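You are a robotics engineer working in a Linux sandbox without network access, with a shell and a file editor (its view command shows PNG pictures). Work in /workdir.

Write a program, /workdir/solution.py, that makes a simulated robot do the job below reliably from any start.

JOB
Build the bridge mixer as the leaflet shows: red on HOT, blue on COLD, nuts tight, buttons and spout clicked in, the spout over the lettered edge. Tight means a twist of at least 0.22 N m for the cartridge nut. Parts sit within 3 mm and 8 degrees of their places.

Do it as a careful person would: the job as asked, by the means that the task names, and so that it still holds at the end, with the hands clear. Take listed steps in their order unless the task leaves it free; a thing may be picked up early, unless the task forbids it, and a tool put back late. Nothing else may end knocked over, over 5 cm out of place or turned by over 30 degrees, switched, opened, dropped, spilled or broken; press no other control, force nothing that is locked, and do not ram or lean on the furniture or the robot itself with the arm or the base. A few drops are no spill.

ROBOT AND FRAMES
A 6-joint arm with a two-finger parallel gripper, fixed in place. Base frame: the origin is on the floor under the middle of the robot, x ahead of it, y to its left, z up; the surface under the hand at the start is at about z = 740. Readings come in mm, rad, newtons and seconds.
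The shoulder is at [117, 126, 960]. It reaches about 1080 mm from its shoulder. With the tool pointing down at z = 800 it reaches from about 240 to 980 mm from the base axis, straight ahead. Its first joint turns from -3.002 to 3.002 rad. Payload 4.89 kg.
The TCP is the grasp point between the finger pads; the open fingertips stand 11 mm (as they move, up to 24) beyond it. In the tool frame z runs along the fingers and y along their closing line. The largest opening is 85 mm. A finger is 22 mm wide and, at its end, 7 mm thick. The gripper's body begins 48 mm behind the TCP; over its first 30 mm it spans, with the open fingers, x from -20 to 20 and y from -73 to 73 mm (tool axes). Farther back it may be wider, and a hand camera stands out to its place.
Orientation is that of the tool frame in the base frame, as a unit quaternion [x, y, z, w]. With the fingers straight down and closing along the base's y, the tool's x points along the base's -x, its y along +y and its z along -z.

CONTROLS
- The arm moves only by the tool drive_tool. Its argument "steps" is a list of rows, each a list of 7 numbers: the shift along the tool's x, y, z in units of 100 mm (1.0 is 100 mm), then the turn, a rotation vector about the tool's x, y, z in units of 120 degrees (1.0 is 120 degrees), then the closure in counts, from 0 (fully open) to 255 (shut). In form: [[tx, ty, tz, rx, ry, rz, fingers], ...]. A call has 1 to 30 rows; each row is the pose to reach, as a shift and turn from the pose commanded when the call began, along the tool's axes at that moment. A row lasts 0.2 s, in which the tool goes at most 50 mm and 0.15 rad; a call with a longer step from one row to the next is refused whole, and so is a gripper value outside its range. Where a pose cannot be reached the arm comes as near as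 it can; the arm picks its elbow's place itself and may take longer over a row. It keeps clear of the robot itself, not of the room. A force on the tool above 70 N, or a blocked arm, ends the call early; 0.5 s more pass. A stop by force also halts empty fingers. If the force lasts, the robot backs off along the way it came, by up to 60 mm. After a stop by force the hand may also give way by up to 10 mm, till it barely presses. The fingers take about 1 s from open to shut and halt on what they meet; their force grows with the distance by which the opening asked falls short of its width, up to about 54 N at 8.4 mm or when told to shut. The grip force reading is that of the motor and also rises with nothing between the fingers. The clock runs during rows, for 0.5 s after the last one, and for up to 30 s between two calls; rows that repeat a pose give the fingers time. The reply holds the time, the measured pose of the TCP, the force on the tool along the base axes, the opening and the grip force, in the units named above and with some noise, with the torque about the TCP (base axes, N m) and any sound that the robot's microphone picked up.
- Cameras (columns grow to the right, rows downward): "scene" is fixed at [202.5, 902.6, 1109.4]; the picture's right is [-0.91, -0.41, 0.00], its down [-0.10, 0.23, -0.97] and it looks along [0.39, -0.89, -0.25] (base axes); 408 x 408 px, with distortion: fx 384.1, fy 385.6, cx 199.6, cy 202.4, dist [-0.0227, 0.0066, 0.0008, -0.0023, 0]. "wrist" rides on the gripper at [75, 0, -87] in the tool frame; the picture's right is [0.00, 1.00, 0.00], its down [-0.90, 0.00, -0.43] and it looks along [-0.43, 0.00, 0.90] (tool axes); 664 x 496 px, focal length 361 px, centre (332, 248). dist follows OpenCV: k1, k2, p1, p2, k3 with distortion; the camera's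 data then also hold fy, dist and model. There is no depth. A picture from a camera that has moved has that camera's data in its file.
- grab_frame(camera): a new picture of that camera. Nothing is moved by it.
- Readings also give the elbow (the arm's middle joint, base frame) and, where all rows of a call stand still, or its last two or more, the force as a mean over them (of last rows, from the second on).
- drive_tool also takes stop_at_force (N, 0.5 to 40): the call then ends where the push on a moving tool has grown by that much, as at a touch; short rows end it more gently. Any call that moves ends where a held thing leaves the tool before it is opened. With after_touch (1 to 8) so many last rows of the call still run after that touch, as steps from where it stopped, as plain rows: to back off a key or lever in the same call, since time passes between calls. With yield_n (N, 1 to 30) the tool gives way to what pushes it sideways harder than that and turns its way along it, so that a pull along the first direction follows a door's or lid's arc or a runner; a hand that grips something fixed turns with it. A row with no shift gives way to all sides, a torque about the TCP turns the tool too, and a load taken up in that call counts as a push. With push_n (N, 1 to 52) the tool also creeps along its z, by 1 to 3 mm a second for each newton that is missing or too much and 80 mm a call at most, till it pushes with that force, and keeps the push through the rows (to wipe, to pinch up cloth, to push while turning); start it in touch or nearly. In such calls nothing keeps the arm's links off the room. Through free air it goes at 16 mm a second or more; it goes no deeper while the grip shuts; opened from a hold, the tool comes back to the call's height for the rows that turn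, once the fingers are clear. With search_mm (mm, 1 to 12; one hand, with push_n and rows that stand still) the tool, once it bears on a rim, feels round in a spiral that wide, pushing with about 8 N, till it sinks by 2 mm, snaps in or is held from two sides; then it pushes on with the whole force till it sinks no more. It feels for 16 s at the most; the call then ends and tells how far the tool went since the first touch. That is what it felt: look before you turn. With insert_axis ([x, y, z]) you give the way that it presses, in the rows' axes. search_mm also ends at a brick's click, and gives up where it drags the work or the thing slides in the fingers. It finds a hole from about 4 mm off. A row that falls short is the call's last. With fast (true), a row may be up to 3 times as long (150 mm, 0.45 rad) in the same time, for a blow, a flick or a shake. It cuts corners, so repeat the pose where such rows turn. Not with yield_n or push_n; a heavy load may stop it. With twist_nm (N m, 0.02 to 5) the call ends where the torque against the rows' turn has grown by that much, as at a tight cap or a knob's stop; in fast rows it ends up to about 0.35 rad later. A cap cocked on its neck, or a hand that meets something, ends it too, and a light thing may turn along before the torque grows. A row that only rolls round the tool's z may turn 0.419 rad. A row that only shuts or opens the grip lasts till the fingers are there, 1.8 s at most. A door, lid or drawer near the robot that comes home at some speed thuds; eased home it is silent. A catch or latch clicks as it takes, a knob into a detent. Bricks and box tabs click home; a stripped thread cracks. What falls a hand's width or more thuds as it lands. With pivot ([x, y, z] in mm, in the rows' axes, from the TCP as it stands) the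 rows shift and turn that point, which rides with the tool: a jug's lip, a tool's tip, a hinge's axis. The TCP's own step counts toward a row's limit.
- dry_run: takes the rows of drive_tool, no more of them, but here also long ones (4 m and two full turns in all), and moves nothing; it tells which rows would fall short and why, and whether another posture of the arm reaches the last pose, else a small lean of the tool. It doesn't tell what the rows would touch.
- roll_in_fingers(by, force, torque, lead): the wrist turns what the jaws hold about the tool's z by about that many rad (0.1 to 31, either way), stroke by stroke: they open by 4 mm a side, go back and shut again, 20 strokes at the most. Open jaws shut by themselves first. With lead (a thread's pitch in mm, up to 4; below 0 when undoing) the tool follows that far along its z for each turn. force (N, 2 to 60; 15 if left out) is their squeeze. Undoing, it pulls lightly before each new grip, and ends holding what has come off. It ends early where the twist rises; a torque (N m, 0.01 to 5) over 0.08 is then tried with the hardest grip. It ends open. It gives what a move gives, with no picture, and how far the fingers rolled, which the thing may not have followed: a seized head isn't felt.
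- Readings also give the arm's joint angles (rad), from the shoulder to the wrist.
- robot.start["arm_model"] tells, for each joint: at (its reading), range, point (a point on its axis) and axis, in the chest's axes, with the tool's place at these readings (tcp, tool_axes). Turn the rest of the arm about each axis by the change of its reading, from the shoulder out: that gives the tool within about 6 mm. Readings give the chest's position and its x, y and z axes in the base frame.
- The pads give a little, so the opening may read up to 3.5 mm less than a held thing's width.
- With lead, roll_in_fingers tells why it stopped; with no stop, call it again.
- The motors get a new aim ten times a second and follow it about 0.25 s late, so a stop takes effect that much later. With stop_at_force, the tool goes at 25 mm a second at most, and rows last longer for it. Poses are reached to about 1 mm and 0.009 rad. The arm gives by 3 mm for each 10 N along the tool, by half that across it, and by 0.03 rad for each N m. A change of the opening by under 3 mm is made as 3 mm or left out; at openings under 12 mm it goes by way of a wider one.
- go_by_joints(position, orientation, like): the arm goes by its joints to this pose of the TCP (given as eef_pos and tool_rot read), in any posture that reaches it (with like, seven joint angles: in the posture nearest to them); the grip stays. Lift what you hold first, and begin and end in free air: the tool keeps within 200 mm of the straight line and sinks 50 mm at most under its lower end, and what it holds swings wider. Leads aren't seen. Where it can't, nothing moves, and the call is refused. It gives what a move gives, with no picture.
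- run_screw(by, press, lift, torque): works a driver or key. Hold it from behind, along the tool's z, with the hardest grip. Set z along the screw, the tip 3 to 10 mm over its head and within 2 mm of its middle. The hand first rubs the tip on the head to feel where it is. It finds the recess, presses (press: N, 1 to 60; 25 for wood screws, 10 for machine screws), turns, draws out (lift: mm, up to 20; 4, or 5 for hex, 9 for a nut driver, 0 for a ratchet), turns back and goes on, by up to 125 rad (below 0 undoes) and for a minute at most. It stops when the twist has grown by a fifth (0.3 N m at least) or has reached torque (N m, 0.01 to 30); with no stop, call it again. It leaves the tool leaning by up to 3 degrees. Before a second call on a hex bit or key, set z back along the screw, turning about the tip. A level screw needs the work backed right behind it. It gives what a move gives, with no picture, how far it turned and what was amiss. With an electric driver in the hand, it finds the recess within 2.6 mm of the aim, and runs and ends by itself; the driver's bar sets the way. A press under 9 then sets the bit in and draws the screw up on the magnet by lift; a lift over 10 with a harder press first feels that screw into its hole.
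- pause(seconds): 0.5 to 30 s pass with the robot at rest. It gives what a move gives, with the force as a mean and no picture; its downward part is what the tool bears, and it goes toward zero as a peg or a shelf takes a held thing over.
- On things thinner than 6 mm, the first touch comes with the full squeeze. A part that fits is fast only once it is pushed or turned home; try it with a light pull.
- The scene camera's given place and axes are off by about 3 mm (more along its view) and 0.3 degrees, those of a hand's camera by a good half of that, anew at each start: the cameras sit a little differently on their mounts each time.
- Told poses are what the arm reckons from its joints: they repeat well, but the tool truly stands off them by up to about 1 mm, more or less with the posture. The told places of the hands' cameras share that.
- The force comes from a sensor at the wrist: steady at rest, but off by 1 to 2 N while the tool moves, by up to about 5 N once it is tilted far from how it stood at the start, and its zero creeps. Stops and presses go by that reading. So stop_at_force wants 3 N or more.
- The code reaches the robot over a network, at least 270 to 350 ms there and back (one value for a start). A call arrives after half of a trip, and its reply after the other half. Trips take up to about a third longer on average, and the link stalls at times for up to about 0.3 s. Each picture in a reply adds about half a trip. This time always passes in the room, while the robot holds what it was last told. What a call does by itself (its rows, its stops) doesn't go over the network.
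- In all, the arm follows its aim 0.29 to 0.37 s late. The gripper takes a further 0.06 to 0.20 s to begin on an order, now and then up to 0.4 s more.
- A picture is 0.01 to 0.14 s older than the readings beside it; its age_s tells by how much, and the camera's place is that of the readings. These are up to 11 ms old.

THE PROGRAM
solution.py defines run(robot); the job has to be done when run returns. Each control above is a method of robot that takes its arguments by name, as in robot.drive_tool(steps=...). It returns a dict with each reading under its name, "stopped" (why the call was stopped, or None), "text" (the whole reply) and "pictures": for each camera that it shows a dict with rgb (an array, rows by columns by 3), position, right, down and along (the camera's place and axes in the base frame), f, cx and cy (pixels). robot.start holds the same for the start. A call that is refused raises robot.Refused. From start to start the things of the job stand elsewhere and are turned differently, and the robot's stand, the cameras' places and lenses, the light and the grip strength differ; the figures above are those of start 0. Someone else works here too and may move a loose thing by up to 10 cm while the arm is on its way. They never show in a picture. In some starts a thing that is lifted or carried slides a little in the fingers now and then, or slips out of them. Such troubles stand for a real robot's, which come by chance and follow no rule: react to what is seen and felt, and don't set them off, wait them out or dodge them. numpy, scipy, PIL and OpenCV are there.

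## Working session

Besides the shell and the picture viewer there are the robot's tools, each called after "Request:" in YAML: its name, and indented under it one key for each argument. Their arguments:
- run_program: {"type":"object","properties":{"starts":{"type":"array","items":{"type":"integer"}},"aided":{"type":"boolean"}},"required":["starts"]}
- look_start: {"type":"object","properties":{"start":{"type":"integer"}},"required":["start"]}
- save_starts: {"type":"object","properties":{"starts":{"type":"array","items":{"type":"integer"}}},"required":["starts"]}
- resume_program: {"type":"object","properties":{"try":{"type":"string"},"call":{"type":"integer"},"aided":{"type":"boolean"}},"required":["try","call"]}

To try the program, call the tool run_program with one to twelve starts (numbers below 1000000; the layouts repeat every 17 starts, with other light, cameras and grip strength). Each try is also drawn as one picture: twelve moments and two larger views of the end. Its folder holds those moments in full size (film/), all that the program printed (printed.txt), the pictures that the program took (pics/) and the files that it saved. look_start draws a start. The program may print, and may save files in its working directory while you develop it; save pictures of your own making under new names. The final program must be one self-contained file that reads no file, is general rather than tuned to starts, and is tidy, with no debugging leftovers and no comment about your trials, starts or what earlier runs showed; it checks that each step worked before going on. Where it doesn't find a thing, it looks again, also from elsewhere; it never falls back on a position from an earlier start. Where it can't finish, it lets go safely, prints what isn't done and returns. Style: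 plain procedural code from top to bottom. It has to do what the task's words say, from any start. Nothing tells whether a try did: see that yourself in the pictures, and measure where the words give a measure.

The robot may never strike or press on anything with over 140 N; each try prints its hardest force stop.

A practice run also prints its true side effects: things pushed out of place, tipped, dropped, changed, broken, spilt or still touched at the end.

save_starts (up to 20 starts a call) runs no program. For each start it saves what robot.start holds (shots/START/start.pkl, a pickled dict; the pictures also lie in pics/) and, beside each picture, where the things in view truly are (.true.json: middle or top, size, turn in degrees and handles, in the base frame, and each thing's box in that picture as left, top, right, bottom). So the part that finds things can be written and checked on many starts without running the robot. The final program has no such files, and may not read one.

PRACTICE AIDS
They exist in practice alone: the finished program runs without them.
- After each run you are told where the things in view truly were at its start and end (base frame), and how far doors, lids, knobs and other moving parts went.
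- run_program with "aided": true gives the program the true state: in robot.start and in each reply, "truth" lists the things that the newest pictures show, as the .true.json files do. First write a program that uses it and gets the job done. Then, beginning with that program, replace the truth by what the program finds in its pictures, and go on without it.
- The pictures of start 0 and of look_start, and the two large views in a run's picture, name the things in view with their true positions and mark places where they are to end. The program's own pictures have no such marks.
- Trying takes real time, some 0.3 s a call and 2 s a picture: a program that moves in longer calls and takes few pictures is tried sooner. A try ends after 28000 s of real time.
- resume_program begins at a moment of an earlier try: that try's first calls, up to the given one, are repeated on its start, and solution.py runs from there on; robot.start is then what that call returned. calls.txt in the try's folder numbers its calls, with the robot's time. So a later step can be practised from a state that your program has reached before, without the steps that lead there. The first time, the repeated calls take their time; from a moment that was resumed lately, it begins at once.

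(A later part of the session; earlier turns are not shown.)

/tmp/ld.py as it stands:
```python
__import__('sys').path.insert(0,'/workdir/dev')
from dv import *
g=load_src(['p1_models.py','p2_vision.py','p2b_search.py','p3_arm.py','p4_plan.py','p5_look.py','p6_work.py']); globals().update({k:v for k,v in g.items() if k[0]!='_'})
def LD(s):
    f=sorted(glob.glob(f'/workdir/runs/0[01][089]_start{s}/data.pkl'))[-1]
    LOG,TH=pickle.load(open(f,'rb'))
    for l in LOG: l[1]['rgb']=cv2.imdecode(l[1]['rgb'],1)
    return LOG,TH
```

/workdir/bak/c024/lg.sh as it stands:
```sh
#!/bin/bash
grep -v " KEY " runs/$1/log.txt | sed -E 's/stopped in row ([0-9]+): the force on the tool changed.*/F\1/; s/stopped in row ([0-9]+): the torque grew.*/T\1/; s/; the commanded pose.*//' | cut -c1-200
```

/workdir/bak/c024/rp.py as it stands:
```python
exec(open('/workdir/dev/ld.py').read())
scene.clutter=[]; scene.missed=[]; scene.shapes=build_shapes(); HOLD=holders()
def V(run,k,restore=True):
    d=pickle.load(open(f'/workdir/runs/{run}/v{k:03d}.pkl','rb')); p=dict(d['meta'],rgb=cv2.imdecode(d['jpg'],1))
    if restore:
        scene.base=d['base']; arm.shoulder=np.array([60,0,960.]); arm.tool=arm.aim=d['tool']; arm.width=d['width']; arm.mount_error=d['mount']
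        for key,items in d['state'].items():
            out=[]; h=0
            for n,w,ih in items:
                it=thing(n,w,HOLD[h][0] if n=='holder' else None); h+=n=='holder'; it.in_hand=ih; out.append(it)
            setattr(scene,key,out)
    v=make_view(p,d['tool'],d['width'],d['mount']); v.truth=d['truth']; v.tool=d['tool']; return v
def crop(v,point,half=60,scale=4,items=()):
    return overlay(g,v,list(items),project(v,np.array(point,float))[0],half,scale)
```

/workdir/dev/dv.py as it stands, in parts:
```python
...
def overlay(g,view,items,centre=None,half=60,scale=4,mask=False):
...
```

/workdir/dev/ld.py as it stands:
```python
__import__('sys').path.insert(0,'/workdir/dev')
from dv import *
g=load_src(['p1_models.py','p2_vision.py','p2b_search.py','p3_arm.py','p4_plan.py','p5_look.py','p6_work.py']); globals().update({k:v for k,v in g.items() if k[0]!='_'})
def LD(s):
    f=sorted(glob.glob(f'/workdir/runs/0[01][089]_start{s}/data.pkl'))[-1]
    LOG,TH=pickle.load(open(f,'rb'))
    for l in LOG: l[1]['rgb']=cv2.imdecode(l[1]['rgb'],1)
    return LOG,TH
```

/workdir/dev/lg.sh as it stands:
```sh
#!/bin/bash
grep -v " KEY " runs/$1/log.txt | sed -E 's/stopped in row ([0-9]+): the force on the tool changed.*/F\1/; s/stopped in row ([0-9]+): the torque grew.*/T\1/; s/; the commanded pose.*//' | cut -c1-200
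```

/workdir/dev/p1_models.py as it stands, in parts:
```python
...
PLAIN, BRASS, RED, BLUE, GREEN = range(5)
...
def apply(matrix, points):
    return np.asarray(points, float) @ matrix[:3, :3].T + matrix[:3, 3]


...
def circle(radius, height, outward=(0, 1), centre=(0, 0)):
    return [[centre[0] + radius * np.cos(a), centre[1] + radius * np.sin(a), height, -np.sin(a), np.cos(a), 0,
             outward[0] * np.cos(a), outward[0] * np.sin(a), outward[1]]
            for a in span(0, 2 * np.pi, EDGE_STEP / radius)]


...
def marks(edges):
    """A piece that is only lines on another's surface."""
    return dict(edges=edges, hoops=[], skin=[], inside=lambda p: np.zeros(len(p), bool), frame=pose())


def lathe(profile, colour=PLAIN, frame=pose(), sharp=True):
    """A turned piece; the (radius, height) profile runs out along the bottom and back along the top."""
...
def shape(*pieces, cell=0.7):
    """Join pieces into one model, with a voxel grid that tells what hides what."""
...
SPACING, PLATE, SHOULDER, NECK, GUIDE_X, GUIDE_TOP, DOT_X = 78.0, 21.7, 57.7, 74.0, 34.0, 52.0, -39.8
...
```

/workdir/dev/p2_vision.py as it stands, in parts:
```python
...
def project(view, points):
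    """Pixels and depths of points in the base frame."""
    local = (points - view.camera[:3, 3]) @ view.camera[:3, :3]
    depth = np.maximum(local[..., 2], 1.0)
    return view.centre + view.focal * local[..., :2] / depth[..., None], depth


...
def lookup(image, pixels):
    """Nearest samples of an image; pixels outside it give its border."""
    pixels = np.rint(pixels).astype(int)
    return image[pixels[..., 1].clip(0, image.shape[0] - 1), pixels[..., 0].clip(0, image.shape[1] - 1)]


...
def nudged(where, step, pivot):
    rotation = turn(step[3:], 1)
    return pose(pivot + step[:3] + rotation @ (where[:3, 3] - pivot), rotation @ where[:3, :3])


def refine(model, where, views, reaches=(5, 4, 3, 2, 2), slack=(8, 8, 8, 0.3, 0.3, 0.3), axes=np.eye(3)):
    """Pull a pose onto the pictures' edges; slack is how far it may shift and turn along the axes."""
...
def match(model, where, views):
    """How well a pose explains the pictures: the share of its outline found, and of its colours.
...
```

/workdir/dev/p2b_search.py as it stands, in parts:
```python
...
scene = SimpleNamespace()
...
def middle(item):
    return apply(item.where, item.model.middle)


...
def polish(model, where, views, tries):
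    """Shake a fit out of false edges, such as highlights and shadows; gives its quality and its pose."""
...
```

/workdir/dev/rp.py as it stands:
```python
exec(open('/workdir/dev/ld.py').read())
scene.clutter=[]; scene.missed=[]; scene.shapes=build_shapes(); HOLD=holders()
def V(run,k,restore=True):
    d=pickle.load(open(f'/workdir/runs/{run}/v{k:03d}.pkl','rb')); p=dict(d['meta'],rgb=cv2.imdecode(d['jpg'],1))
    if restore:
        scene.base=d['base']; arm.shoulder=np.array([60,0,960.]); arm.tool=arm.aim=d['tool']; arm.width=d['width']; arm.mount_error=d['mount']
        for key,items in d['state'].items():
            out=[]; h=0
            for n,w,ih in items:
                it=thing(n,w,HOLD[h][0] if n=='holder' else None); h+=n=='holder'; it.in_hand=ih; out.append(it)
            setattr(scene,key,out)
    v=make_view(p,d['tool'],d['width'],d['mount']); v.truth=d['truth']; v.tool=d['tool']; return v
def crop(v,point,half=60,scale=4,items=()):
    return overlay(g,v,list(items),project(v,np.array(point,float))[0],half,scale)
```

View /tmp/a.png

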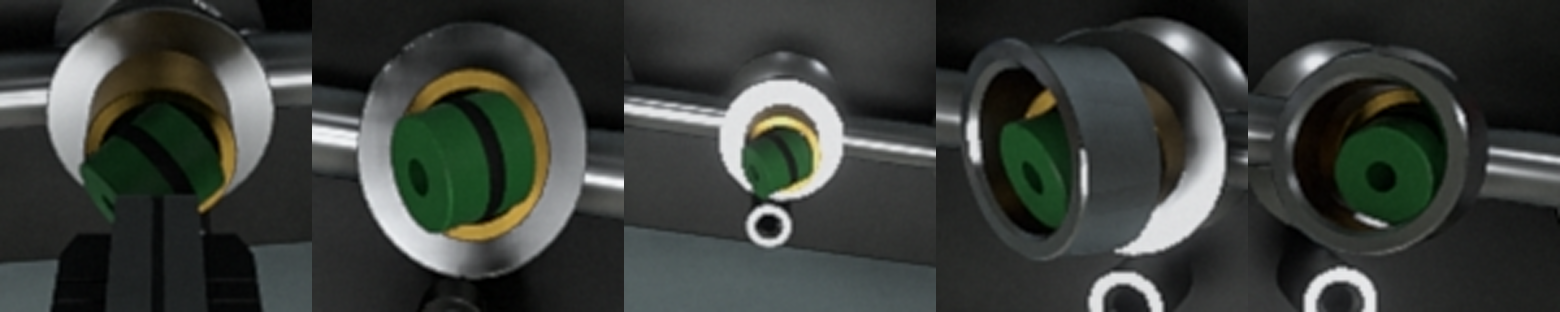

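```bash
cd /workdir && export OMP_NUM_THREADS=1 OPENBLAS_NUM_THREADS=1 && cat > /tmp/a.py <<'E'
exec(open('/workdir/dev/rp.py').read())
import re
out=[]
for f in sorted(glob.glob('/workdir/runs/02[0-4]*/log.txt')):
    run=f.split('/')[-2]
    for l in open(f):
        m=re.match(r'\s*\d+ p(\d+) green',l)
        if m:
            try: v=V(run,int(m[1]))
            except Exception as e: continue
            def greenness(radius, height):
                points = apply(scene.base, np.array(circle(radius, height))[:, :3])
                red, green, blue = lookup(v.tone, project(v, points)[0]).T
                return green - np.maximum(red,blue), green-(red+blue)/2
            o=greenness(16,SHOULDER)
            out.append('%s in %.2f/%.2f rim %.2f/%.2f'%(run[1:3]+run[9:], *[np.percentile(greenness(6,48.5)[k],70)-np.median(o[k]) for k in (0,1)], *[np.percentile(greenness(10.5,NECK)[k],90)-np.median(o[k]) for k in (0,1)]))
print(' | '.join(out))
E
python3 /tmp/a.py; sed -n '/^def colour_classes/,/^def /p' dev/p2_vision.py
```

```text
2034 in 0.19/0.19 rim -0.18/0.27 | 2035 in 0.19/0.19 rim -0.16/0.26 | 2036 in 0.20/0.20 rim -0.08/0.28 | 2037 in 0.21/0.21 rim -0.17/0.30 | 2038 in 0.21/0.21 rim -0.19/0.23 | 2039 in 0.20/0.21 rim -0.11/0.31 | 2040 in 0.21/0.21 rim -0.09/0.30 | 2041 in 0.19/0.17 rim 0.09/0.32 | 2042 in 0.19/0.19 rim -0.13/0.28 | 2043 in 0.19/0.19 rim -0.15/0.26 | 2044 in 0.19/0.19 rim -0.15/0.28 | 2045 in 0.20/0.19 rim -0.10/0.33 | 2235 in 0.19/0.19 rim -0.16/0.25 | 2246 in 0.20/0.20 rim -0.19/0.27 | 2247 in 0.21/0.21 rim -0.19/0.27 | 2248 in 0.20/0.20 rim -0.18/0.27 | 2249 in 0.20/0.20 rim -0.17/0.28 | 2250 in 0.20/0.19 rim -0.22/0.25 | 2251 in 0.19/0.19 rim -0.17/0.26 | 2252 in 0.20/0.20 rim -0.20/0.29 | 2253 in 0.20/0.20 rim -0.07/0.30 | 2254 in 0.20/0.20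 rim -0.18/0.30 | 2255 in 0.20/0.20 rim -0.18/0.25 | 2341 in 0.18/0.18 rim -0.17/0.28 | 2356 in 0.20/0.19 rim -0.18/0.32 | 2357 in 0.19/0.19 rim -0.07/0.29 | 2358 in 0.21/0.22 rim -0.18/0.31 | 2359 in 0.19/0.19 rim -0.18/0.29 | 2361 in 0.19/0.20 rim -0.17/0.25 | 2362 in 0.20/0.19 rim -0.10/0.30 | 2363 in 0.21/0.21 rim -0.18/0.26 | 2364 in 0.19/0.20 rim -0.14/0.25 | 2365 in 0.17/0.18 rim -0.17/0.25 | 2366 in 0.21/0.21 rim -0.12/0.25 | 2434 in -0.03/0.02 rim -0.18/0.23 | 2434 in 0.19/0.19 rim -0.18/0.28 | 2436 in 0.20/0.20 rim -0.08/0.29 | 2437 in 0.18/0.19 rim -0.16/0.30 | 2438 in 0.21/0.20 rim -0.18/0.23 | 2440 in 0.22/0.21 rim -0.19/0.28 | 2442 in 0.02/0.02 rim -0.13/0.24 | 2442 in 0.19/0.20 rim -0.13/0.28 | 2444 in 0.49/0.54 rim 0.50/0.55 | 2460 in 0.21/0.21 rim -0.14/0.29
def colour_classes(rgb):
    """Label each pixel as brass, red, blue, green or plain, after taking out the colour cast."""
    smooth = cv2.GaussianBlur(rgb.astype(np.float32), (0, 0), 0.8) + 4
    lit = smooth[smooth.sum(2) > np.percentile(smooth.sum(2), 40)]
    cast = np.clip(np.median(lit / lit.mean(1, keepdims=True), 0), 0.8, 1.2)
    red, green, blue = np.moveaxis(np.log(smooth / cast), 2, 0)
    classes = np.zeros(red.shape, np.uint8)
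    classes[(green - blue > 0.33) & (red - green > 0.08)] = BRASS
    classes[(red - green > 0.45) & (red - green > 1.6 * (green - blue))] = RED
    classes[(blue - green > 0.24) & (blue - red > 0.4)] = BLUE
    classes[(green - red > 0.2) & (green - blue > 0.25)] = GREEN
    return classes


def told_camera(picture):
```

```bash
cd /workdir && export OMP_NUM_THREADS=1 OPENBLAS_NUM_THREADS=1 && for s in 34 36 37 38 40 42 44 60; do echo "== $s"; bash dev/lg.sh 024_start$s | grep -E "FORCED|in socket|TROUBLE" | grep -v "slipped out" | sed -E 's/moved \([^)]*\)//' | uniq -f2 | head -24; done
```

```text
== 34
 143 p28 TROUBLE stopped in row 5: the held thing left the tool
 221 p41 TROUBLE stopped in row 10: the held thing left the tool
 333 p60 FORCED DROP blue cartridge (-1.3 -0.7 0.0)
 347 p64 in socket blue cartridge 0.52  ERR(-0.3 -1.3 -0.1) tilt 0/0 yaw+2
 496 p78 FORCED DROP nut (21.1 50.0 0.0)
 511 p82 in socket nut 0.12  ERR(-46.1 -47.8 32.5) tilt 0/90
 756 p109 FORCED DROP handle (-2.1 18.8 0.0)
 771 p113 in socket handle 0.13  ERR(-0.7 -70.2 80.4) tilt 0/118 yaw+14
 912 p147 TROUBLE it is not to be seen
1088 p175 FORCED DROP handle (-1.4 0.7 0.0)
1102 p179 in socket handle 0.59  ERR(-0.4 -1.3 0.3) tilt 0/180 yaw+0
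1160 p188 FORCED DROP red button (17.5 22.8 0.0)
1174 p192 in socket red button 0.05  
1311 p205 TROUBLE it does not go in
1431 p215 TROUBLE it does not sit in its place
1667 p256 TROUBLE it has been moved
1715 p266 FORCED DROP blue button (14.7 12.1 0.0)
1729 p270 in socket blue button 0.09  ERR(-65.7 -98.6 107.1) tilt 0/90
1902 p295 FORCED DROP limiter (-19.1 15.7 0.0)
== 36
 142 p28 FORCED DROP red cartridge (0.1 -0.4 0.0)
 155 p32 in socket red cartridge 0.54  ERR(0.6 -0.3 1.3) tilt 0/1 yaw-1
 339 p53 FORCED DROP nut (1.1 -1.8 0.0)
 353 p57 in socket nut 0.77  ERR(0.4 -0.1 -0.2) tilt 0/0
 375 p61 TROUBLE it did not come up
 416 p67 TROUBLE stopped in row 7: the held thing left the tool
 657 p94 FORCED DROP shroud (0.8 -1.3 0.0)
 672 p98 in socket shroud 0.65  ERR(0.7 0.2 0.5) tilt 0/0
 968 p137 FORCED DROP lift rod (-18.9 8.7 0.0)
 982 p141 in socket lift rod 0.09  ERR(162.5 60.9 63.5) tilt 2/76
== 37
 314 p44 FORCED DROP nut (1.3 0.3 0.0)
 328 p48 in socket nut 0.72  ERR(-0.2 0.3 -0.7) tilt 0/0
 352 p52 TROUBLE it did not come up
 527 p68 FORCED DROP shroud (-0.5 1.3 0.0)
 541 p72 in socket shroud 0.65  ERR(-0.3 0.2 -0.1) tilt 0/0
== 38
 139 p28 FORCED DROP red cartridge (0.5 -0.1 0.0)
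 153 p32 in socket red cartridge 0.54  ERR(0.7 -0.2 0.2) tilt 1/2 yaw-1
 328 p51 FORCED DROP nut (0.6 -1.3 0.0)
 341 p55 in socket nut 0.75  ERR(0.3 0.2 -0.7) tilt 0/0
 363 p59 TROUBLE it did not come up
 527 p75 FORCED DROP shroud (-0.4 1.1 0.0)
 541 p79 in socket shroud 0.67  ERR(-0.1 -0.4 -0.1) tilt 0/0
 709 p106 FORCED DROP handle (-0.5 0.5 0.0)
 723 p110 in socket handle 0.66  ERR(-0.2 -0.4 -0.3) tilt 0/0 yaw+0
 821 p124 FORCED DROP blue button (9.3 16.3 0.0)
 835 p128 in socket blue button 0.12  ERR(-110.3 -131.9 110.7) tilt 0/0
 956 p146 TROUBLE the grasp missed
1113 p181 TROUBLE it is not to be seen
1275 p220 TROUBLE it has been moved
1280 p221 TROUBLE there is no place to look from
== 40
 423 p53 FORCED DROP shroud (-0.7 -0.9 0.0)
 436 p57 in socket shroud 0.67  ERR(-0.2 0.7 0.5) tilt 0/0
 723 p96 FORCED DROP ring (-2.5 -1.3 0.0)
 738 p100 in socket ring 0.11  ERR(23.8 30.0 30.3) tilt 0/90
 890 p135 TROUBLE it is not to be seen
1044 p169 TROUBLE it has been moved
1071 p176 TROUBLE it is not to be seen
1486 p270 TROUBLE test: too many surveys
== 42
 174 p34 FORCED DROP blue cartridge (30.2 -16.1 0.0)
 188 p38 in socket blue cartridge 0.12  ERR(-30.2 15.5 25.7) tilt 0/0 yaw+10
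 362 p61 TROUBLE the grasp missed
 660 p96 FORCED DROP blue button (30.2 2.5 0.0)
 674 p100 in socket blue button 0.07  ERR(-121.3 -38.5 110.7) tilt 0/0
 763 p113 FORCED DROP limiter (-6.1 15.3 0.0)
1073 p167 TROUBLE stopped in row 19: the held thing left the tool
== 44
 147 p29 FORCED DROP red cartridge (21.4 -22.2 0.0)
 160 p33 in socket red cartridge 0.12  ERR(-185.3 151.3 69.6) tilt 0/84 yaw+27
 798 p122 FORCED DROP blue button (-0.2 -2.1 0.0)
 812 p126 in socket blue button 0.47  ERR(0.1 0.5 0.5) tilt 0/0
 944 p143 FORCED DROP limiter (-1.0 2.9 0.0)
 988 p150 FORCED DROP ring (0.8 -2.5 0.0)
1003 p154 in socket ring 0.25  ERR(0.1 6.1 -1.3) tilt 0/36
1158 p189 TROUBLE it is not to be seen
1363 p239 TROUBLE there is no place to look from
== 60
 405 p48 FORCED DROP shroud (-0.7 -2.0 0.0)
 420 p52 in socket shroud 0.66  ERR(0.1 -0.3 1.7) tilt 0/0
 556 p71 FORCED DROP handle (1.1 0.7 0.0)
 571 p75 in socket handle 0.62  ERR(0.1 -0.8 1.3) tilt 0/0 yaw+0
 688 p93 TROUBLE the grasp missed
 810 p107 FORCED DROP ring (5.1 2.8 0.0)
 824 p111 in socket ring 0.11  ERR(-33.1 -32.7 39.6) tilt 0/180
 853 p118 TROUBLE it cannot be grasped where it is
```

```bash
cd /workdir; bash dev/lg.sh 024_start37 | awk '$1>=314 && $1<=440' | cut -c1-150; bash dev/lg.sh 024_start34 | awk '$1>=1174 && $1<=1700' | cut -c1-130
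```

```text
 314 p44 FORCED DROP nut (1.3 0.3 0.0)
 319 p45 TROUBLE it slipped out
 328 p48 in socket nut 0.72 moved (0.0 0.0 0.0) ERR(-0.2 0.3 -0.7) tilt 0/0
 332 p49 follow 0.68 0.74 (0.3 -0.0 0.0) 2
 339 p51 inspect nut 0.73 0.12 0.73 moved (0.2 0.1 -0.0) ERR(-0.0 0.4 -0.7) tilt 0/0
 339 p51 grasp direct w34 p0 l0 o16 (760.0 7.4 827.3)
 345 p52 by hand (-0.2 0.0 0.0) 0.69 0.72
 345 p52 near nut 0.72 0.73 moved (-0.3 0.0 -0.1) ERR(-0.3 0.5 -0.9) tilt 0/0
 348 p52 in (0.2 -0.1 0.5) None
 350 p52 width 34.30 34
 352 p52 lifted (0.1 -0.3 0.2) 34.10 F1
 352 p52 TROUBLE it did not come up
 360 p54 hold w34.1 q0.64 ERR(0.0 0.5 -0.4) tilt 0/1 firm (-0.0 0.0 -0.1)(-0.0 -0.2 -0.0) q0.66 slid (0.2 0.1 -0.6)(0.0 -2.2 0.1) q0.74 
 363 p54 set down (0.3 0.0 0.0) F2
 370 p55 follow 0.70 0.68 (-0.1 0.1 0.0) 2
 377 p57 inspect nut 0.73 0.73 0.73 moved (0.1 0.0 -0.0) ERR(-0.7 0.1 0.0) tilt 0/0
 377 p57 grasp direct w34 p0 l0 o16 (540.3 265.1 748.0)
 383 p58 by hand (0.1 -0.1 -0.0) 0.69 0.70
 383 p58 near nut 0.70 0.73 moved (0.1 -0.1 -0.0) ERR(-0.6 -0.0 0.0) tilt 0/0
 386 p58 in (0.3 -0.2 0.1) None
 388 p58 width 34.10 34
 391 p58 lifted (-0.6 -0.3 -1.2) 34.10 None
 394 p59 hold w34.1 q0.50 ERR(0.1 0.1 0.2) tilt 0/0 firm (0.2 0.0 0.1)(-0.0 -0.1 -0.0) q0.61 slid (0.3 0.1 -0.1)(0.0 -0.9 0.0) q0.64 
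 394 p59 base shift (-0.7 0.0 0.0) 0.67
 397 p59 above (-0.3 0.5 0.1)
 402 p59 lowered -0.01 (0.6 0.2) (0.0 -2.5 -3.7) F3
 417 p59 stroke 2 5.90 0.04 (0.1 -0.0 -0.0) 15.80 None
 431 p59 stroke 1 5.90 0.07 (-0.0 -0.0 -1.2) 22.20 None
1174 p192 in socket red button 0.05 moved (0.0 0.0 0.0) 
1187 p196 stock missing [] real 1792
1191 p197 follow 0.72 0.66 (-0.4 -0.4 0.0) 2
1199 p199 inspect red button 0.48 0.48 0.48 moved (1.3 1.0 -1.4) ERR(2.3 0.6 0.5) tilt 83/90
1199 p199 grasp PARK-stand w21 p59 l23 o16 (634.3 99.6 784.5)
1205 p200 by hand (0.1 -0.4 0.0) 0.41 0.46
1205 p200 near red button 0.46 0.48 moved (0.1 -0.8 0.7) ERR(2.4 -0.2 1.2) tilt 83/90
1209 p200 in (0.3 -0.3 0.3) None
1211 p200 width 19.60 21.00
1213 p200 lifted (-0.2 -1.9 1.6) 19.60 None
1221 p201 hold w19.6 q0.44 ERR(-0.2 -0.5 3.4) tilt 0/173 firm (-0.0 0.0 0.0)(-0.0 0.0 -0.0) q0.45 slid (-1.3 0.0 1.6)(0.0 0.2 -0.4
1225 p201 set down (0.3 -0.1 3.5) F2
1234 p203 inspect red button 0.65 0.66 0.66 moved (0.1 0.5 -2.1) ERR(0.2 -0.4 2.2) tilt 0/180
1234 p203 grasp direct w21 p0 l0 o16 (571.2 244.6 760.2)
1239 p204 by hand (0.2 0.2 -0.0) 0.62 0.69
1239 p204 near red button 0.69 0.66 moved (0.3 0.3 0.1) ERR(0.5 -0.1 2.2) tilt 0/180
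1242 p204 in (0.1 0.2 -0.1) None
1244 p204 width 20.80 21.00
1247 p204 lifted (-0.1 -1.4 0.6) 20.80 None
1250 p205 hold w20.8 q0.53 ERR(-0.2 -0.8 1.2) tilt 0/179 firm (-0.1 -0.0 -0.0)(-0.0 0.1 0.0) q0.56 slid (-1.1 -0.0 1.2)(-0.0 1.1 0
1250 p205 base shift (-0.9 0.1 0.0) 0.70
1252 p205 above (1.0 -0.1 -0.0)
1255 p205 lowered 6.99 (-0.6 0.1) (0.2 -0.4 2.2) F1
1273 p205 TEXT ['the tool went since the first touch: [0.7, -3.0, 0.1]']
1273 p205 searched 6.99 (0.6 -3.0)
1275 p205 lowered 6.99 (0.3 -3.1) (0.9 -0.2 2.0) F1
1292 p205 TEXT ['the tool went since the first touch: [0.9, -2.6, 0.1]']
1292 p205 searched 6.99 (0.3 -5.4)
1294 p205 lowered 6.99 (0.1 -5.5) (0.8 -0.4 2.3) F1
1311 p205 TEXT ['the tool went since the first touch: [0.2, -3.2, 0.0]']
1311 p205 searched 6.89 (-0.1 -9.0)
1311 p205 TROUBLE it does not go in
1318 p207 hold w20.8 q0.54 ERR(0.6 -0.4 2.3) tilt 0/179 firm (-0.1 -0.0 0.0)(-0.0 0.1 0.0) q0.57 slid (-0.6 0.0 0.8)(0.0 2.1 -0.0)
1322 p207 set down (-0.3 -0.6 1.2) F2
1329 p208 follow 0.73 0.68 (-0.4 -0.1 0.0) 2
1337 p210 inspect red button 0.63 0.64 0.64 moved (0.7 6.7 -0.2) ERR(0.1 -0.7 1.9) tilt 1/180
1337 p210 grasp direct w21 p0 l1 o16 (571.1 250.3 759.9)
1341 p211 by hand (0.1 0.0 -0.0) 0.71 0.72
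1341 p211 near red button 0.72 0.64 moved (0.2 0.1 0.1) ERR(0.3 -0.6 2.0) tilt 0/180
1345 p211 in (0.4 0.5 0.0) None
1347 p211 width 20.80 21.00
1349 p211 lifted (0.4 -0.9 0.2) 20.80 None
1352 p212 hold w20.8 q0.55 ERR(-0.0 -0.3 2.3) tilt 0/180 firm (-0.0 0.0 0.0)(0.0 0.0 -0.0) q0.56 slid (-0.7 -0.0 0.8)(-0.0 2.4 0.0
1352 p212 base shift (-0.6 0.3 0.0) 0.69
1355 p212 above (0.1 -0.3 0.5)
1358 p212 lowered 6.83 (0.1 -0.5) (0.2 -0.4 1.7) F1
1376 p212 TEXT ['the tool went since the first touch: [0.5, -2.9, 0.0]']
1376 p212 searched 6.93 (0.6 -3.1)
1377 p212 lowered 6.93 (0.3 -3.2) (0.7 0.0 1.4) F1
1395 p212 TEXT ['the tool went since the first touch: [0.1, -2.9, 0.0]']
1395 p212 searched 6.93 (-0.0 -6.5)
1396 p212 lowered 6.93 (-0.1 -6.6) (0.4 -0.4 2.7) F1
1411 p212 TEXT ['the tool went since the first touch: [-5.8, -11.6, -6.3]']
1411 p212 STOP stopped in row 3: it sank and bears again, or is held from two sides
1411 p212 searched 0.73 (-6.3 -18.1)
1424 p213 base shift (-0.4 0.3 0.0) 0.72
1424 p213 sits red button 0.10 (-0.2 0.1 -2.1) 0.04 0.00 moved (0.0 -0.0 -2.1) ERR(93.7 76.5 107.3) tilt 0/90
1431 p215 base shift (-0.4 0.2 0.0) 0.70
1431 p215 sits red button 0.09 (-0.5 0.1 -2.1) 0.15 0.00 moved (-0.3 0.0 -2.1) ERR(93.4 76.5 107.2) tilt 0/90
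1431 p215 TROUBLE it does not sit in its place
1435 p216 follow 0.73 0.62 (-0.3 -0.6 0.0) 2
1520 p240 stock missing [] real 2534
1549 p242 inspect red button 0.57 0.55 0.57 moved (-0.3 0.8 0.2) ERR(0.1 -0.5 -0.2) tilt 89/90
1549 p242 grasp PARK-lay w13 p89 l1 o16 (516.1 -14.5 761.8)
1554 p243 by hand (-0.1 0.1 0.0) 0.49 0.48
1554 p243 near red button 0.49 0.57 moved (-0.1 0.0 0.1) ERR(-0.0 -0.4 -0.1) tilt 89/90
1557 p243 in (0.6 0.4 0.5) None
1559 p243 width 12.80 13
1561 p243 lifted (0.8 -0.3 -0.3) 12.80 None
1566 p244 hold w12.8 q-0.03 ERR(-1.0 -1.0 -0.7) tilt 89/90 firm (-0.0 0.0 -0.0)(0.0 -0.0 0.0) q-0.03 slid (0.0 -0.1 9.1)(0.0 0.0 0
1569 p244 set down (-0.2 -0.8 -3.6) None
1578 p246 inspect red button 0.51 0.52 0.52 moved (-0.7 -1.8 2.5) ERR(-0.5 -0.0 -0.1) tilt 90/90
1578 p246 grasp PARK-stand w21 p59 l30 o16 (408.5 -338.0 749.9)
1584 p247 by hand (0.0 -0.1 0.0) 0.69 0.70
1584 p247 near red button 0.70 0.52 moved (0.1 -0.1 0.5) ERR(-0.4 -0.2 0.3) tilt 89/90
1587 p247 in (0.4 0.4 -0.5) None
1589 p247 width 20.40 21.00
1591 p247 lifted (-0.6 -2.4 0.7) 20.40 None
1597 p248 hold w20.4 q0.53 ERR(0.5 0.7 0.9) tilt 0/1 firm (-0.2 -0.0 -0.1)(-0.0 0.0 -0.0) q0.71 slid (-1.5 0.0 1.4)(-0.0 -0.1 -0.3
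1601 p248 set down (-0.1 -0.5 0.1) F2
1612 p250 inspect red button 0.76 0.77 0.77 moved (-0.7 -0.2 -0.2) ERR(-0.3 -1.0 0.8) tilt 0/0
1612 p250 grasp direct w21 p0 l0 o16 (408.7 -276.0 746.8)
1617 p251 by hand (0.3 0.2 -0.0) 0.56 0.65
1617 p251 near red button 0.65 0.75 moved (0.5 0.3 -0.0) ERR(0.2 -0.8 0.8) tilt 0/0
1620 p251 in (-0.4 0.4 0.2) None
1622 p251 width 20.80 21.00
1625 p251 lifted (1.2 -0.2 0.6) 20.80 None
1629 p252 hold w20.8 q0.44 ERR(-1.0 -0.8 -0.1) tilt 0/0 firm (-0.1 0.0 -0.0)(0.0 0.1 0.0) q0.49 slid (-1.3 -0.0 1.6)(0.0 -0.5 0.0)
1629 p252 base shift (-0.7 0.4 0.0) 0.70
1631 p252 above (-0.2 -0.4 0.2)
1634 p252 lowered 1.09 (0.1 -0.2) (0.2 -0.5 1.1) F1
1647 p252 pressed (0.4 0.5 0.1) (-4.7 0.3 24.4) False
1649 p252 TEXT ['heard: snap']
1649 p252 pressed (-0.1 0.4 -0.9) (-10.2 0.6 49.9) True
1654 p253 base shift (-0.3 0.2 0.0) 0.72
1654 p253 sits red button 0.54 (0.5 -0.1 -1.8) 0.08 0.00 moved (0.8 -0.3 -1.8) ERR(0.4 -0.8 -1.5) tilt 0/0
1654 p253 ===== done red button
1662 p255 inspect blue button 0.71 0.71 0.71 moved (-0.6 0.2 -0.1) ERR(0.0 -0.6 0.8) tilt 0/0
1662 p255 grasp direct w21 p0 l0 o16 (788.0 185.4 758.8)
1667 p256 by hand (-0.3 0.7 -0.0) 0.01 0.02
1667 p256 near blue button 0.02 0.68 moved (-0.4 0.7 0.0) ERR(54.7 -25.0 0.8) tilt 0/0
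1667 p256 TROUBLE it has been moved
1671 p257 follow 0.72 0.66 (-0.3 -0.4 0.0) 2
1679 p259 inspect blue button 0.02 0.03 0.03 moved (16.4 13.5 3.3) ERR(71.4 -12.1 4.0) tilt 22/0
1692 p263 stock missing [] real 2723
1699 p265 inspect blue button 0.74 0.74 0.74 moved (-0.4 0.2 0.3) ERR(0.4 -0.8 0.8) tilt 0/0
1699 p265 grasp direct w21 p0 l0 o16 (733.4 210.2 758.8)
```

```bash
cd /workdir && export OMP_NUM_THREADS=1 OPENBLAS_NUM_THREADS=1 && sed -n '/^def build_shapes/,$p' dev/p1_models.py | head -60; grep -n "def button\|def lathe\|def turned" -A12 dev/p1_models.py | head -60; cat > /tmp/a.py <<'E'
exec(open('/workdir/dev/rp.py').read())
ims=[]
for k in (198,199,202,203,204,249,250,251):
    v=V('024_start34',k)
    t=[t for t in v.truth if t['name']=='red button'][0]
    ims.append(overlay(g,v,[],project(v,np.array(t['centre']))[0],40,4))
cv2.imwrite('/tmp/a.png',np.vstack([np.hstack(ims[:4]),np.hstack(ims[4:])]))
import collections
T=collections.defaultdict(dict)
for f in sorted(glob.glob('/workdir/runs/02[023]*/log.txt')):
    run=f.split('/')[-2]; s=int(run.split('start')[1])%17
    for k in range(1,26):
        for t in pickle.load(open(f'/workdir/runs/{run}/v{k:03d}.pkl','rb'))['truth']:
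            T[t['name']][(s,round(t['centre'][0]/30),round(t['centre'][1]/30))]=t['tilt']
for n in T: print(n,sorted(v for v in T[n].values() if v>3))
E
python3 /tmp/a.py
```

```text
def build_shapes():
    return {
        "red cartridge": cartridge(RED),
        "blue cartridge": cartridge(BLUE),
        "nut": shape(lathe([(14, 0), (17, 0), (17, 16.2), (8, 16.2), (8, 13.5), (14, 13.5)], BRASS)),
        "shroud": shroud(),
        "handle": handle(),
        "red button": button(RED),
        "blue button": button(BLUE),
        "limiter": shape(tube(2.9, 9, 0, 16.6, GREEN), marks(circle(9, 6.7, (1, 0)) + circle(9, 9.8, (1, 0)))),
        "ring": shape(tube(14.7, 17.8, 0, 16)),
        "lift rod": shape(rod(3, 0, 65.5), lathe([(0, 65), (4.9, 65), (6.9, 67), (6.9, 81), (4.9, 83), (0, 83)]),
                          marks(circle(6.9, 67, (1, 0)) + circle(6.9, 81, (1, 0)) + circle(4.9, 83))),
        "spout": spout(),
        "base": mixer_base(),
        "leaflet": leaflet(),
    }


96:def lathe(profile, colour=PLAIN, frame=pose(), sharp=True):
97-    """A turned piece; the (radius, height) profile runs out along the bottom and back along the top."""
98-    corners = np.array(profile, float)
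99-    ends = np.roll(corners, -1, 0)
100-    normals = unit(ends - corners)[:, ::-1] * [1, -1]
101-    edges, hoops, skin = [], [], []
102-    for start, end, normal, before in zip(corners, ends, normals, np.roll(normals, 1, 0)):
103-        if sharp and start[0] > 0 and normal @ before < 0.6:
104-            edges += circle(*start, unit(normal + before))
105-        if start[0] + end[0] == 0:
106-            continue
107-        length = np.linalg.norm(end - start)
108-        if normal[0] > 0.2:
--
174:def button(colour):
175-    return shape(lathe([(0, 7), (2.7, 7), (2.7, 0), (10.5, 0), (10.5, 10.6), (6, 12.3), (0, 13)], colour))
176-
177-
178-def shroud():
179-    dome = np.array([(21, 0), (21, 22), (19.9, 26.5), (14.8, 31), (10, 34)])
180-    bell = lathe([(18.5, 0), *dome, (8.1, 34), (8.1, 26), (18.5, 24)])
181-    slopes = np.arctan2(*(np.diff(dome, axis=0) * [-1, 1]).T)
182-    for (radius, height), below, above in zip(dome[1:3], slopes, slopes[1:]):
183-        bell["hoops"] += [[0, 0, height, *Z, radius, np.cos(slope), np.sin(slope)] for slope in span(below, above, 0.025)]
184-    return shape(bell)
185-
186-
red cartridge [84, 84]
tap shroud [17, 18, 18, 21, 23, 26, 26]
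cross handle [16, 17, 19, 19, 19, 28, 29, 29, 32]
blue cartridge []
flow limiter [90, 90]
spout ring [26, 31, 31, 33]
lift rod []
cartridge nut [25, 25, 26, 26, 28, 29, 30, 33, 35, 37, 90]
red button []
blue button []
swan-neck spout [84, 84, 87, 87, 88, 89, 90, 90, 95, 95, 97, 97, 97, 97, 97]
mixer base []
mixer board []
mixer leaflet []
```

View /tmp/a.png

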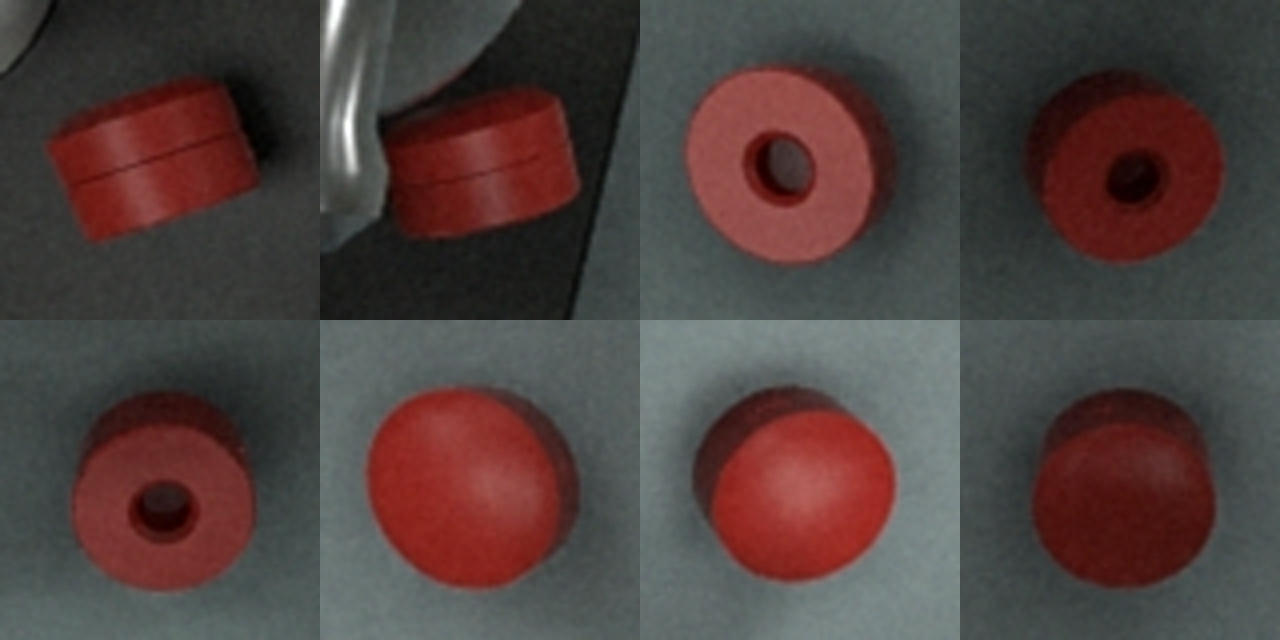

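```bash
cd /workdir && export OMP_NUM_THREADS=1 OPENBLAS_NUM_THREADS=1 && cat > /tmp/a.py <<'E'
exec(open('/workdir/dev/rp.py').read())
import re
def btn(r,seam,colour=RED):
    return shape(lathe([(0, 6), (r, 6), (r, 0), (10.5, 0), (10.5, 10.6), (6, 12.3), (0, 13)], colour),*([marks(circle(10.5,seam,(1,0)))] if seam else []))
views=[V('024_start34',k) for k in (202,203)]; V('024_start34',204); it=[i for i in scene.loose if i.name=='red button'][0]; scene.loose=[]
def flipped(model,where): return nudged(where, np.r_[0, 0, 0, np.pi * where[:3, 0]], apply(where,5.3*Z))
for r in (2.7,3.1,3.3,3.5,3.7):
    m=btn(r,0); print(r,[round(polish(m,refine(m,w,views),views,4)[0],2) for w in (it.where,flipped(m,it.where))])
for ks in ((198,199),(241,242),(245,246)):
    views=[V('024_start34',k) for k in ks]; V('024_start34',ks[1]+1); it=[i for i in scene.loose if i.name=='red button'][0]; scene.loose=[]
    for seam in (0,5.5,5.8,6.1,6.4):
        m=btn(3.5,seam); print(ks,seam,[round(polish(m,refine(m,w,views),views,6)[0],2) for w in (it.where,flipped(m,it.where))])
E
python3 /tmp/a.py; cat dev/reg.py
```

```text
2.7 [np.float64(0.65), np.float64(0.63)]
3.1 [np.float64(0.65), np.float64(0.64)]
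3.3 [np.float64(0.65), np.float64(0.61)]
3.5 [np.float64(0.64), np.float64(0.61)]
3.7 [np.float64(0.64), np.float64(0.6)]
(198, 199) 0 [np.float64(0.5), np.float64(0.56)]
(198, 199) 5.5 [np.float64(0.39), np.float64(0.46)]
(198, 199) 5.8 [np.float64(0.36), np.float64(0.45)]
(198, 199) 6.1 [np.float64(0.35), np.float64(0.46)]
(198, 199) 6.4 [np.float64(0.36), np.float64(0.46)]
(241, 242) 0 [np.float64(0.56), np.float64(0.55)]
(241, 242) 5.5 [np.float64(0.49), np.float64(0.45)]
(241, 242) 5.8 [np.float64(0.48), np.float64(0.43)]
(241, 242) 6.1 [np.float64(0.48), np.float64(0.42)]
(241, 242) 6.4 [np.float64(0.48), np.float64(0.43)]
(245, 246) 0 [np.float64(0.51), np.float64(0.46)]
(245, 246) 5.5 [np.float64(0.46), np.float64(0.41)]
(245, 246) 5.8 [np.float64(0.47), np.float64(0.39)]
(245, 246) 6.1 [np.float64(0.46), np.float64(0.37)]
(245, 246) 6.4 [np.float64(0.46), np.float64(0.38)]
# regression of inspect / check_hold on recorded pictures: reg.py inspect|hold <name regex> <run glob>
exec(open('/workdir/dev/rp.py').read())
import re,glob,time,sys
TN={'nut': 'cartridge nut', 'shroud': 'tap shroud', 'handle': 'cross handle', 'limiter': 'flow limiter', 'ring': 'spout ring', 'spout': 'swan-neck spout'}
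for n in ('note','note_fit','note_hold'): g[n]=lambda *a:None
def err(v,it):
    c=[t for t in v.truth if t['name']==TN.get(it.name,it.name)]
    if not c: return ''
    t=min(c,key=lambda t:np.linalg.norm(middle(it)-t['centre'])); return '%s tilt %.1f/%d'%((middle(it)-t['centre']).round(1),np.degrees(tilt(it.where)),t['tilt'])
for f in sorted(glob.glob(f'/workdir/runs/{sys.argv[3]}/log.txt')):
    run=f.split('/')[-2]; name=''
    for l in open(f):
        m=re.match(r'\s*\d+ p(\d+) inspect ([a-z ]+) (.*)',l)
        if m: name=m.group(2)
        if not re.search(sys.argv[2],name): continue
        if m and sys.argv[1]=='inspect':
            k=int(m.group(1)); vs=[V(run,j) for j in (k-1,k)]; g['close_views']=lambda i:vs
            it=min((i for i in scene.loose if i.name==name),key=lambda i:np.linalg.norm(project(vs[1],middle(i))[0]-vs[1].centre-361*np.array([.33,-.1])))
            ok=inspect(it); print(run,k,name,'q%.2f'%quality(it.model,it.where,vs),bool(ok),err(vs[1],it),' WAS',re.sub(r'moved \(.*?\)','',m.group(3))[10:])
        m=re.match(r'\s*\d+ p(\d+) hold w',l)
        if m and sys.argv[1]=='hold':
            v=V(run,int(m.group(1))); it=scene.held[0]; it.grip_width=arm.width; g['look']=lambda:v; e0=err(v,it); w0=it.where
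            check_hold(it); print(run,m.group(1),name,'q%.2f'%quality(it.model,it.where,[v]),err(v,it),' BEFORE',e0,np.degrees(rotvec(it.where[:3,:3]@w0[:3,:3].T)).round(1))
```

```bash
cd /workdir && export OMP_NUM_THREADS=1 OPENBLAS_NUM_THREADS=1 && grep -n "^def circle" -A8 dev/p1_models.py; cat > /tmp/a.py <<'E'
exec(open('/workdir/dev/rp.py').read())
import re
out=[]
for f in sorted(glob.glob('/workdir/runs/02[0234]*/log.txt')):
    run=f.split('/')[-2]
    for l in open(f):
        m=re.match(r'\s*\d+ p(\d+) inspect (\w+ button) \S+ \S+ (\S+).*tilt (\d+)/(\d+)',l)
        if m and float(m[3])>0.3 and not 40<int(m[4])<140:
            k=int(m[1]); views=[V(run,j) for j in (k-1,k)]; V(run,k+1)
            it=[i for i in scene.loose if i.name==m[2]][0]
            def tone(radius):
                points = middle(it) + np.array(circle(radius, 6))[:, :3]
                return np.mean([lookup(view.tone, project(view, points)[0]).max(1) for view in views])
            out.append((round(float(tone(1.5)-tone(7)),2),m[2][0],int(m[4]),int(m[5])))
out.sort(); print(len(out),out[:12],out[-3:])
E
python3 /tmp/a.py
```

```text
79:def circle(radius, height, outward=(0, 1), centre=(0, 0)):
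80-    return [[centre[0] + radius * np.cos(a), centre[1] + radius * np.sin(a), height, -np.sin(a), np.cos(a), 0,
81-             outward[0] * np.cos(a), outward[0] * np.sin(a), outward[1]]
82-            for a in span(0, 2 * np.pi, EDGE_STEP / radius)]
83-
84-
85-def line(start, end, outward):
86-    start, end = np.array(start, float), np.array(end, float)
87-    return [[*(start + (end - start) * s), *unit(end - start), *unit(np.array(outward, float))]
96 [(-0.83, 'r', 0, 180), (-0.81, 'r', 1, 180), (-0.03, 'r', 0, 0), (0.0, 'r', 0, 0), (0.01, 'r', 0, 0), (0.02, 'r', 0, 0), (0.02, 'r', 0, 0), (0.03, 'b', 0, 0), (0.03, 'r', 0, 0), (0.03, 'r', 0, 0), (0.03, 'r', 0, 0), (0.03, 'r', 0, 0)] [(0.08, 'r', 0, 0), (0.09, 'b', 0, 0), (0.09, 'b', 3, 0)]
```

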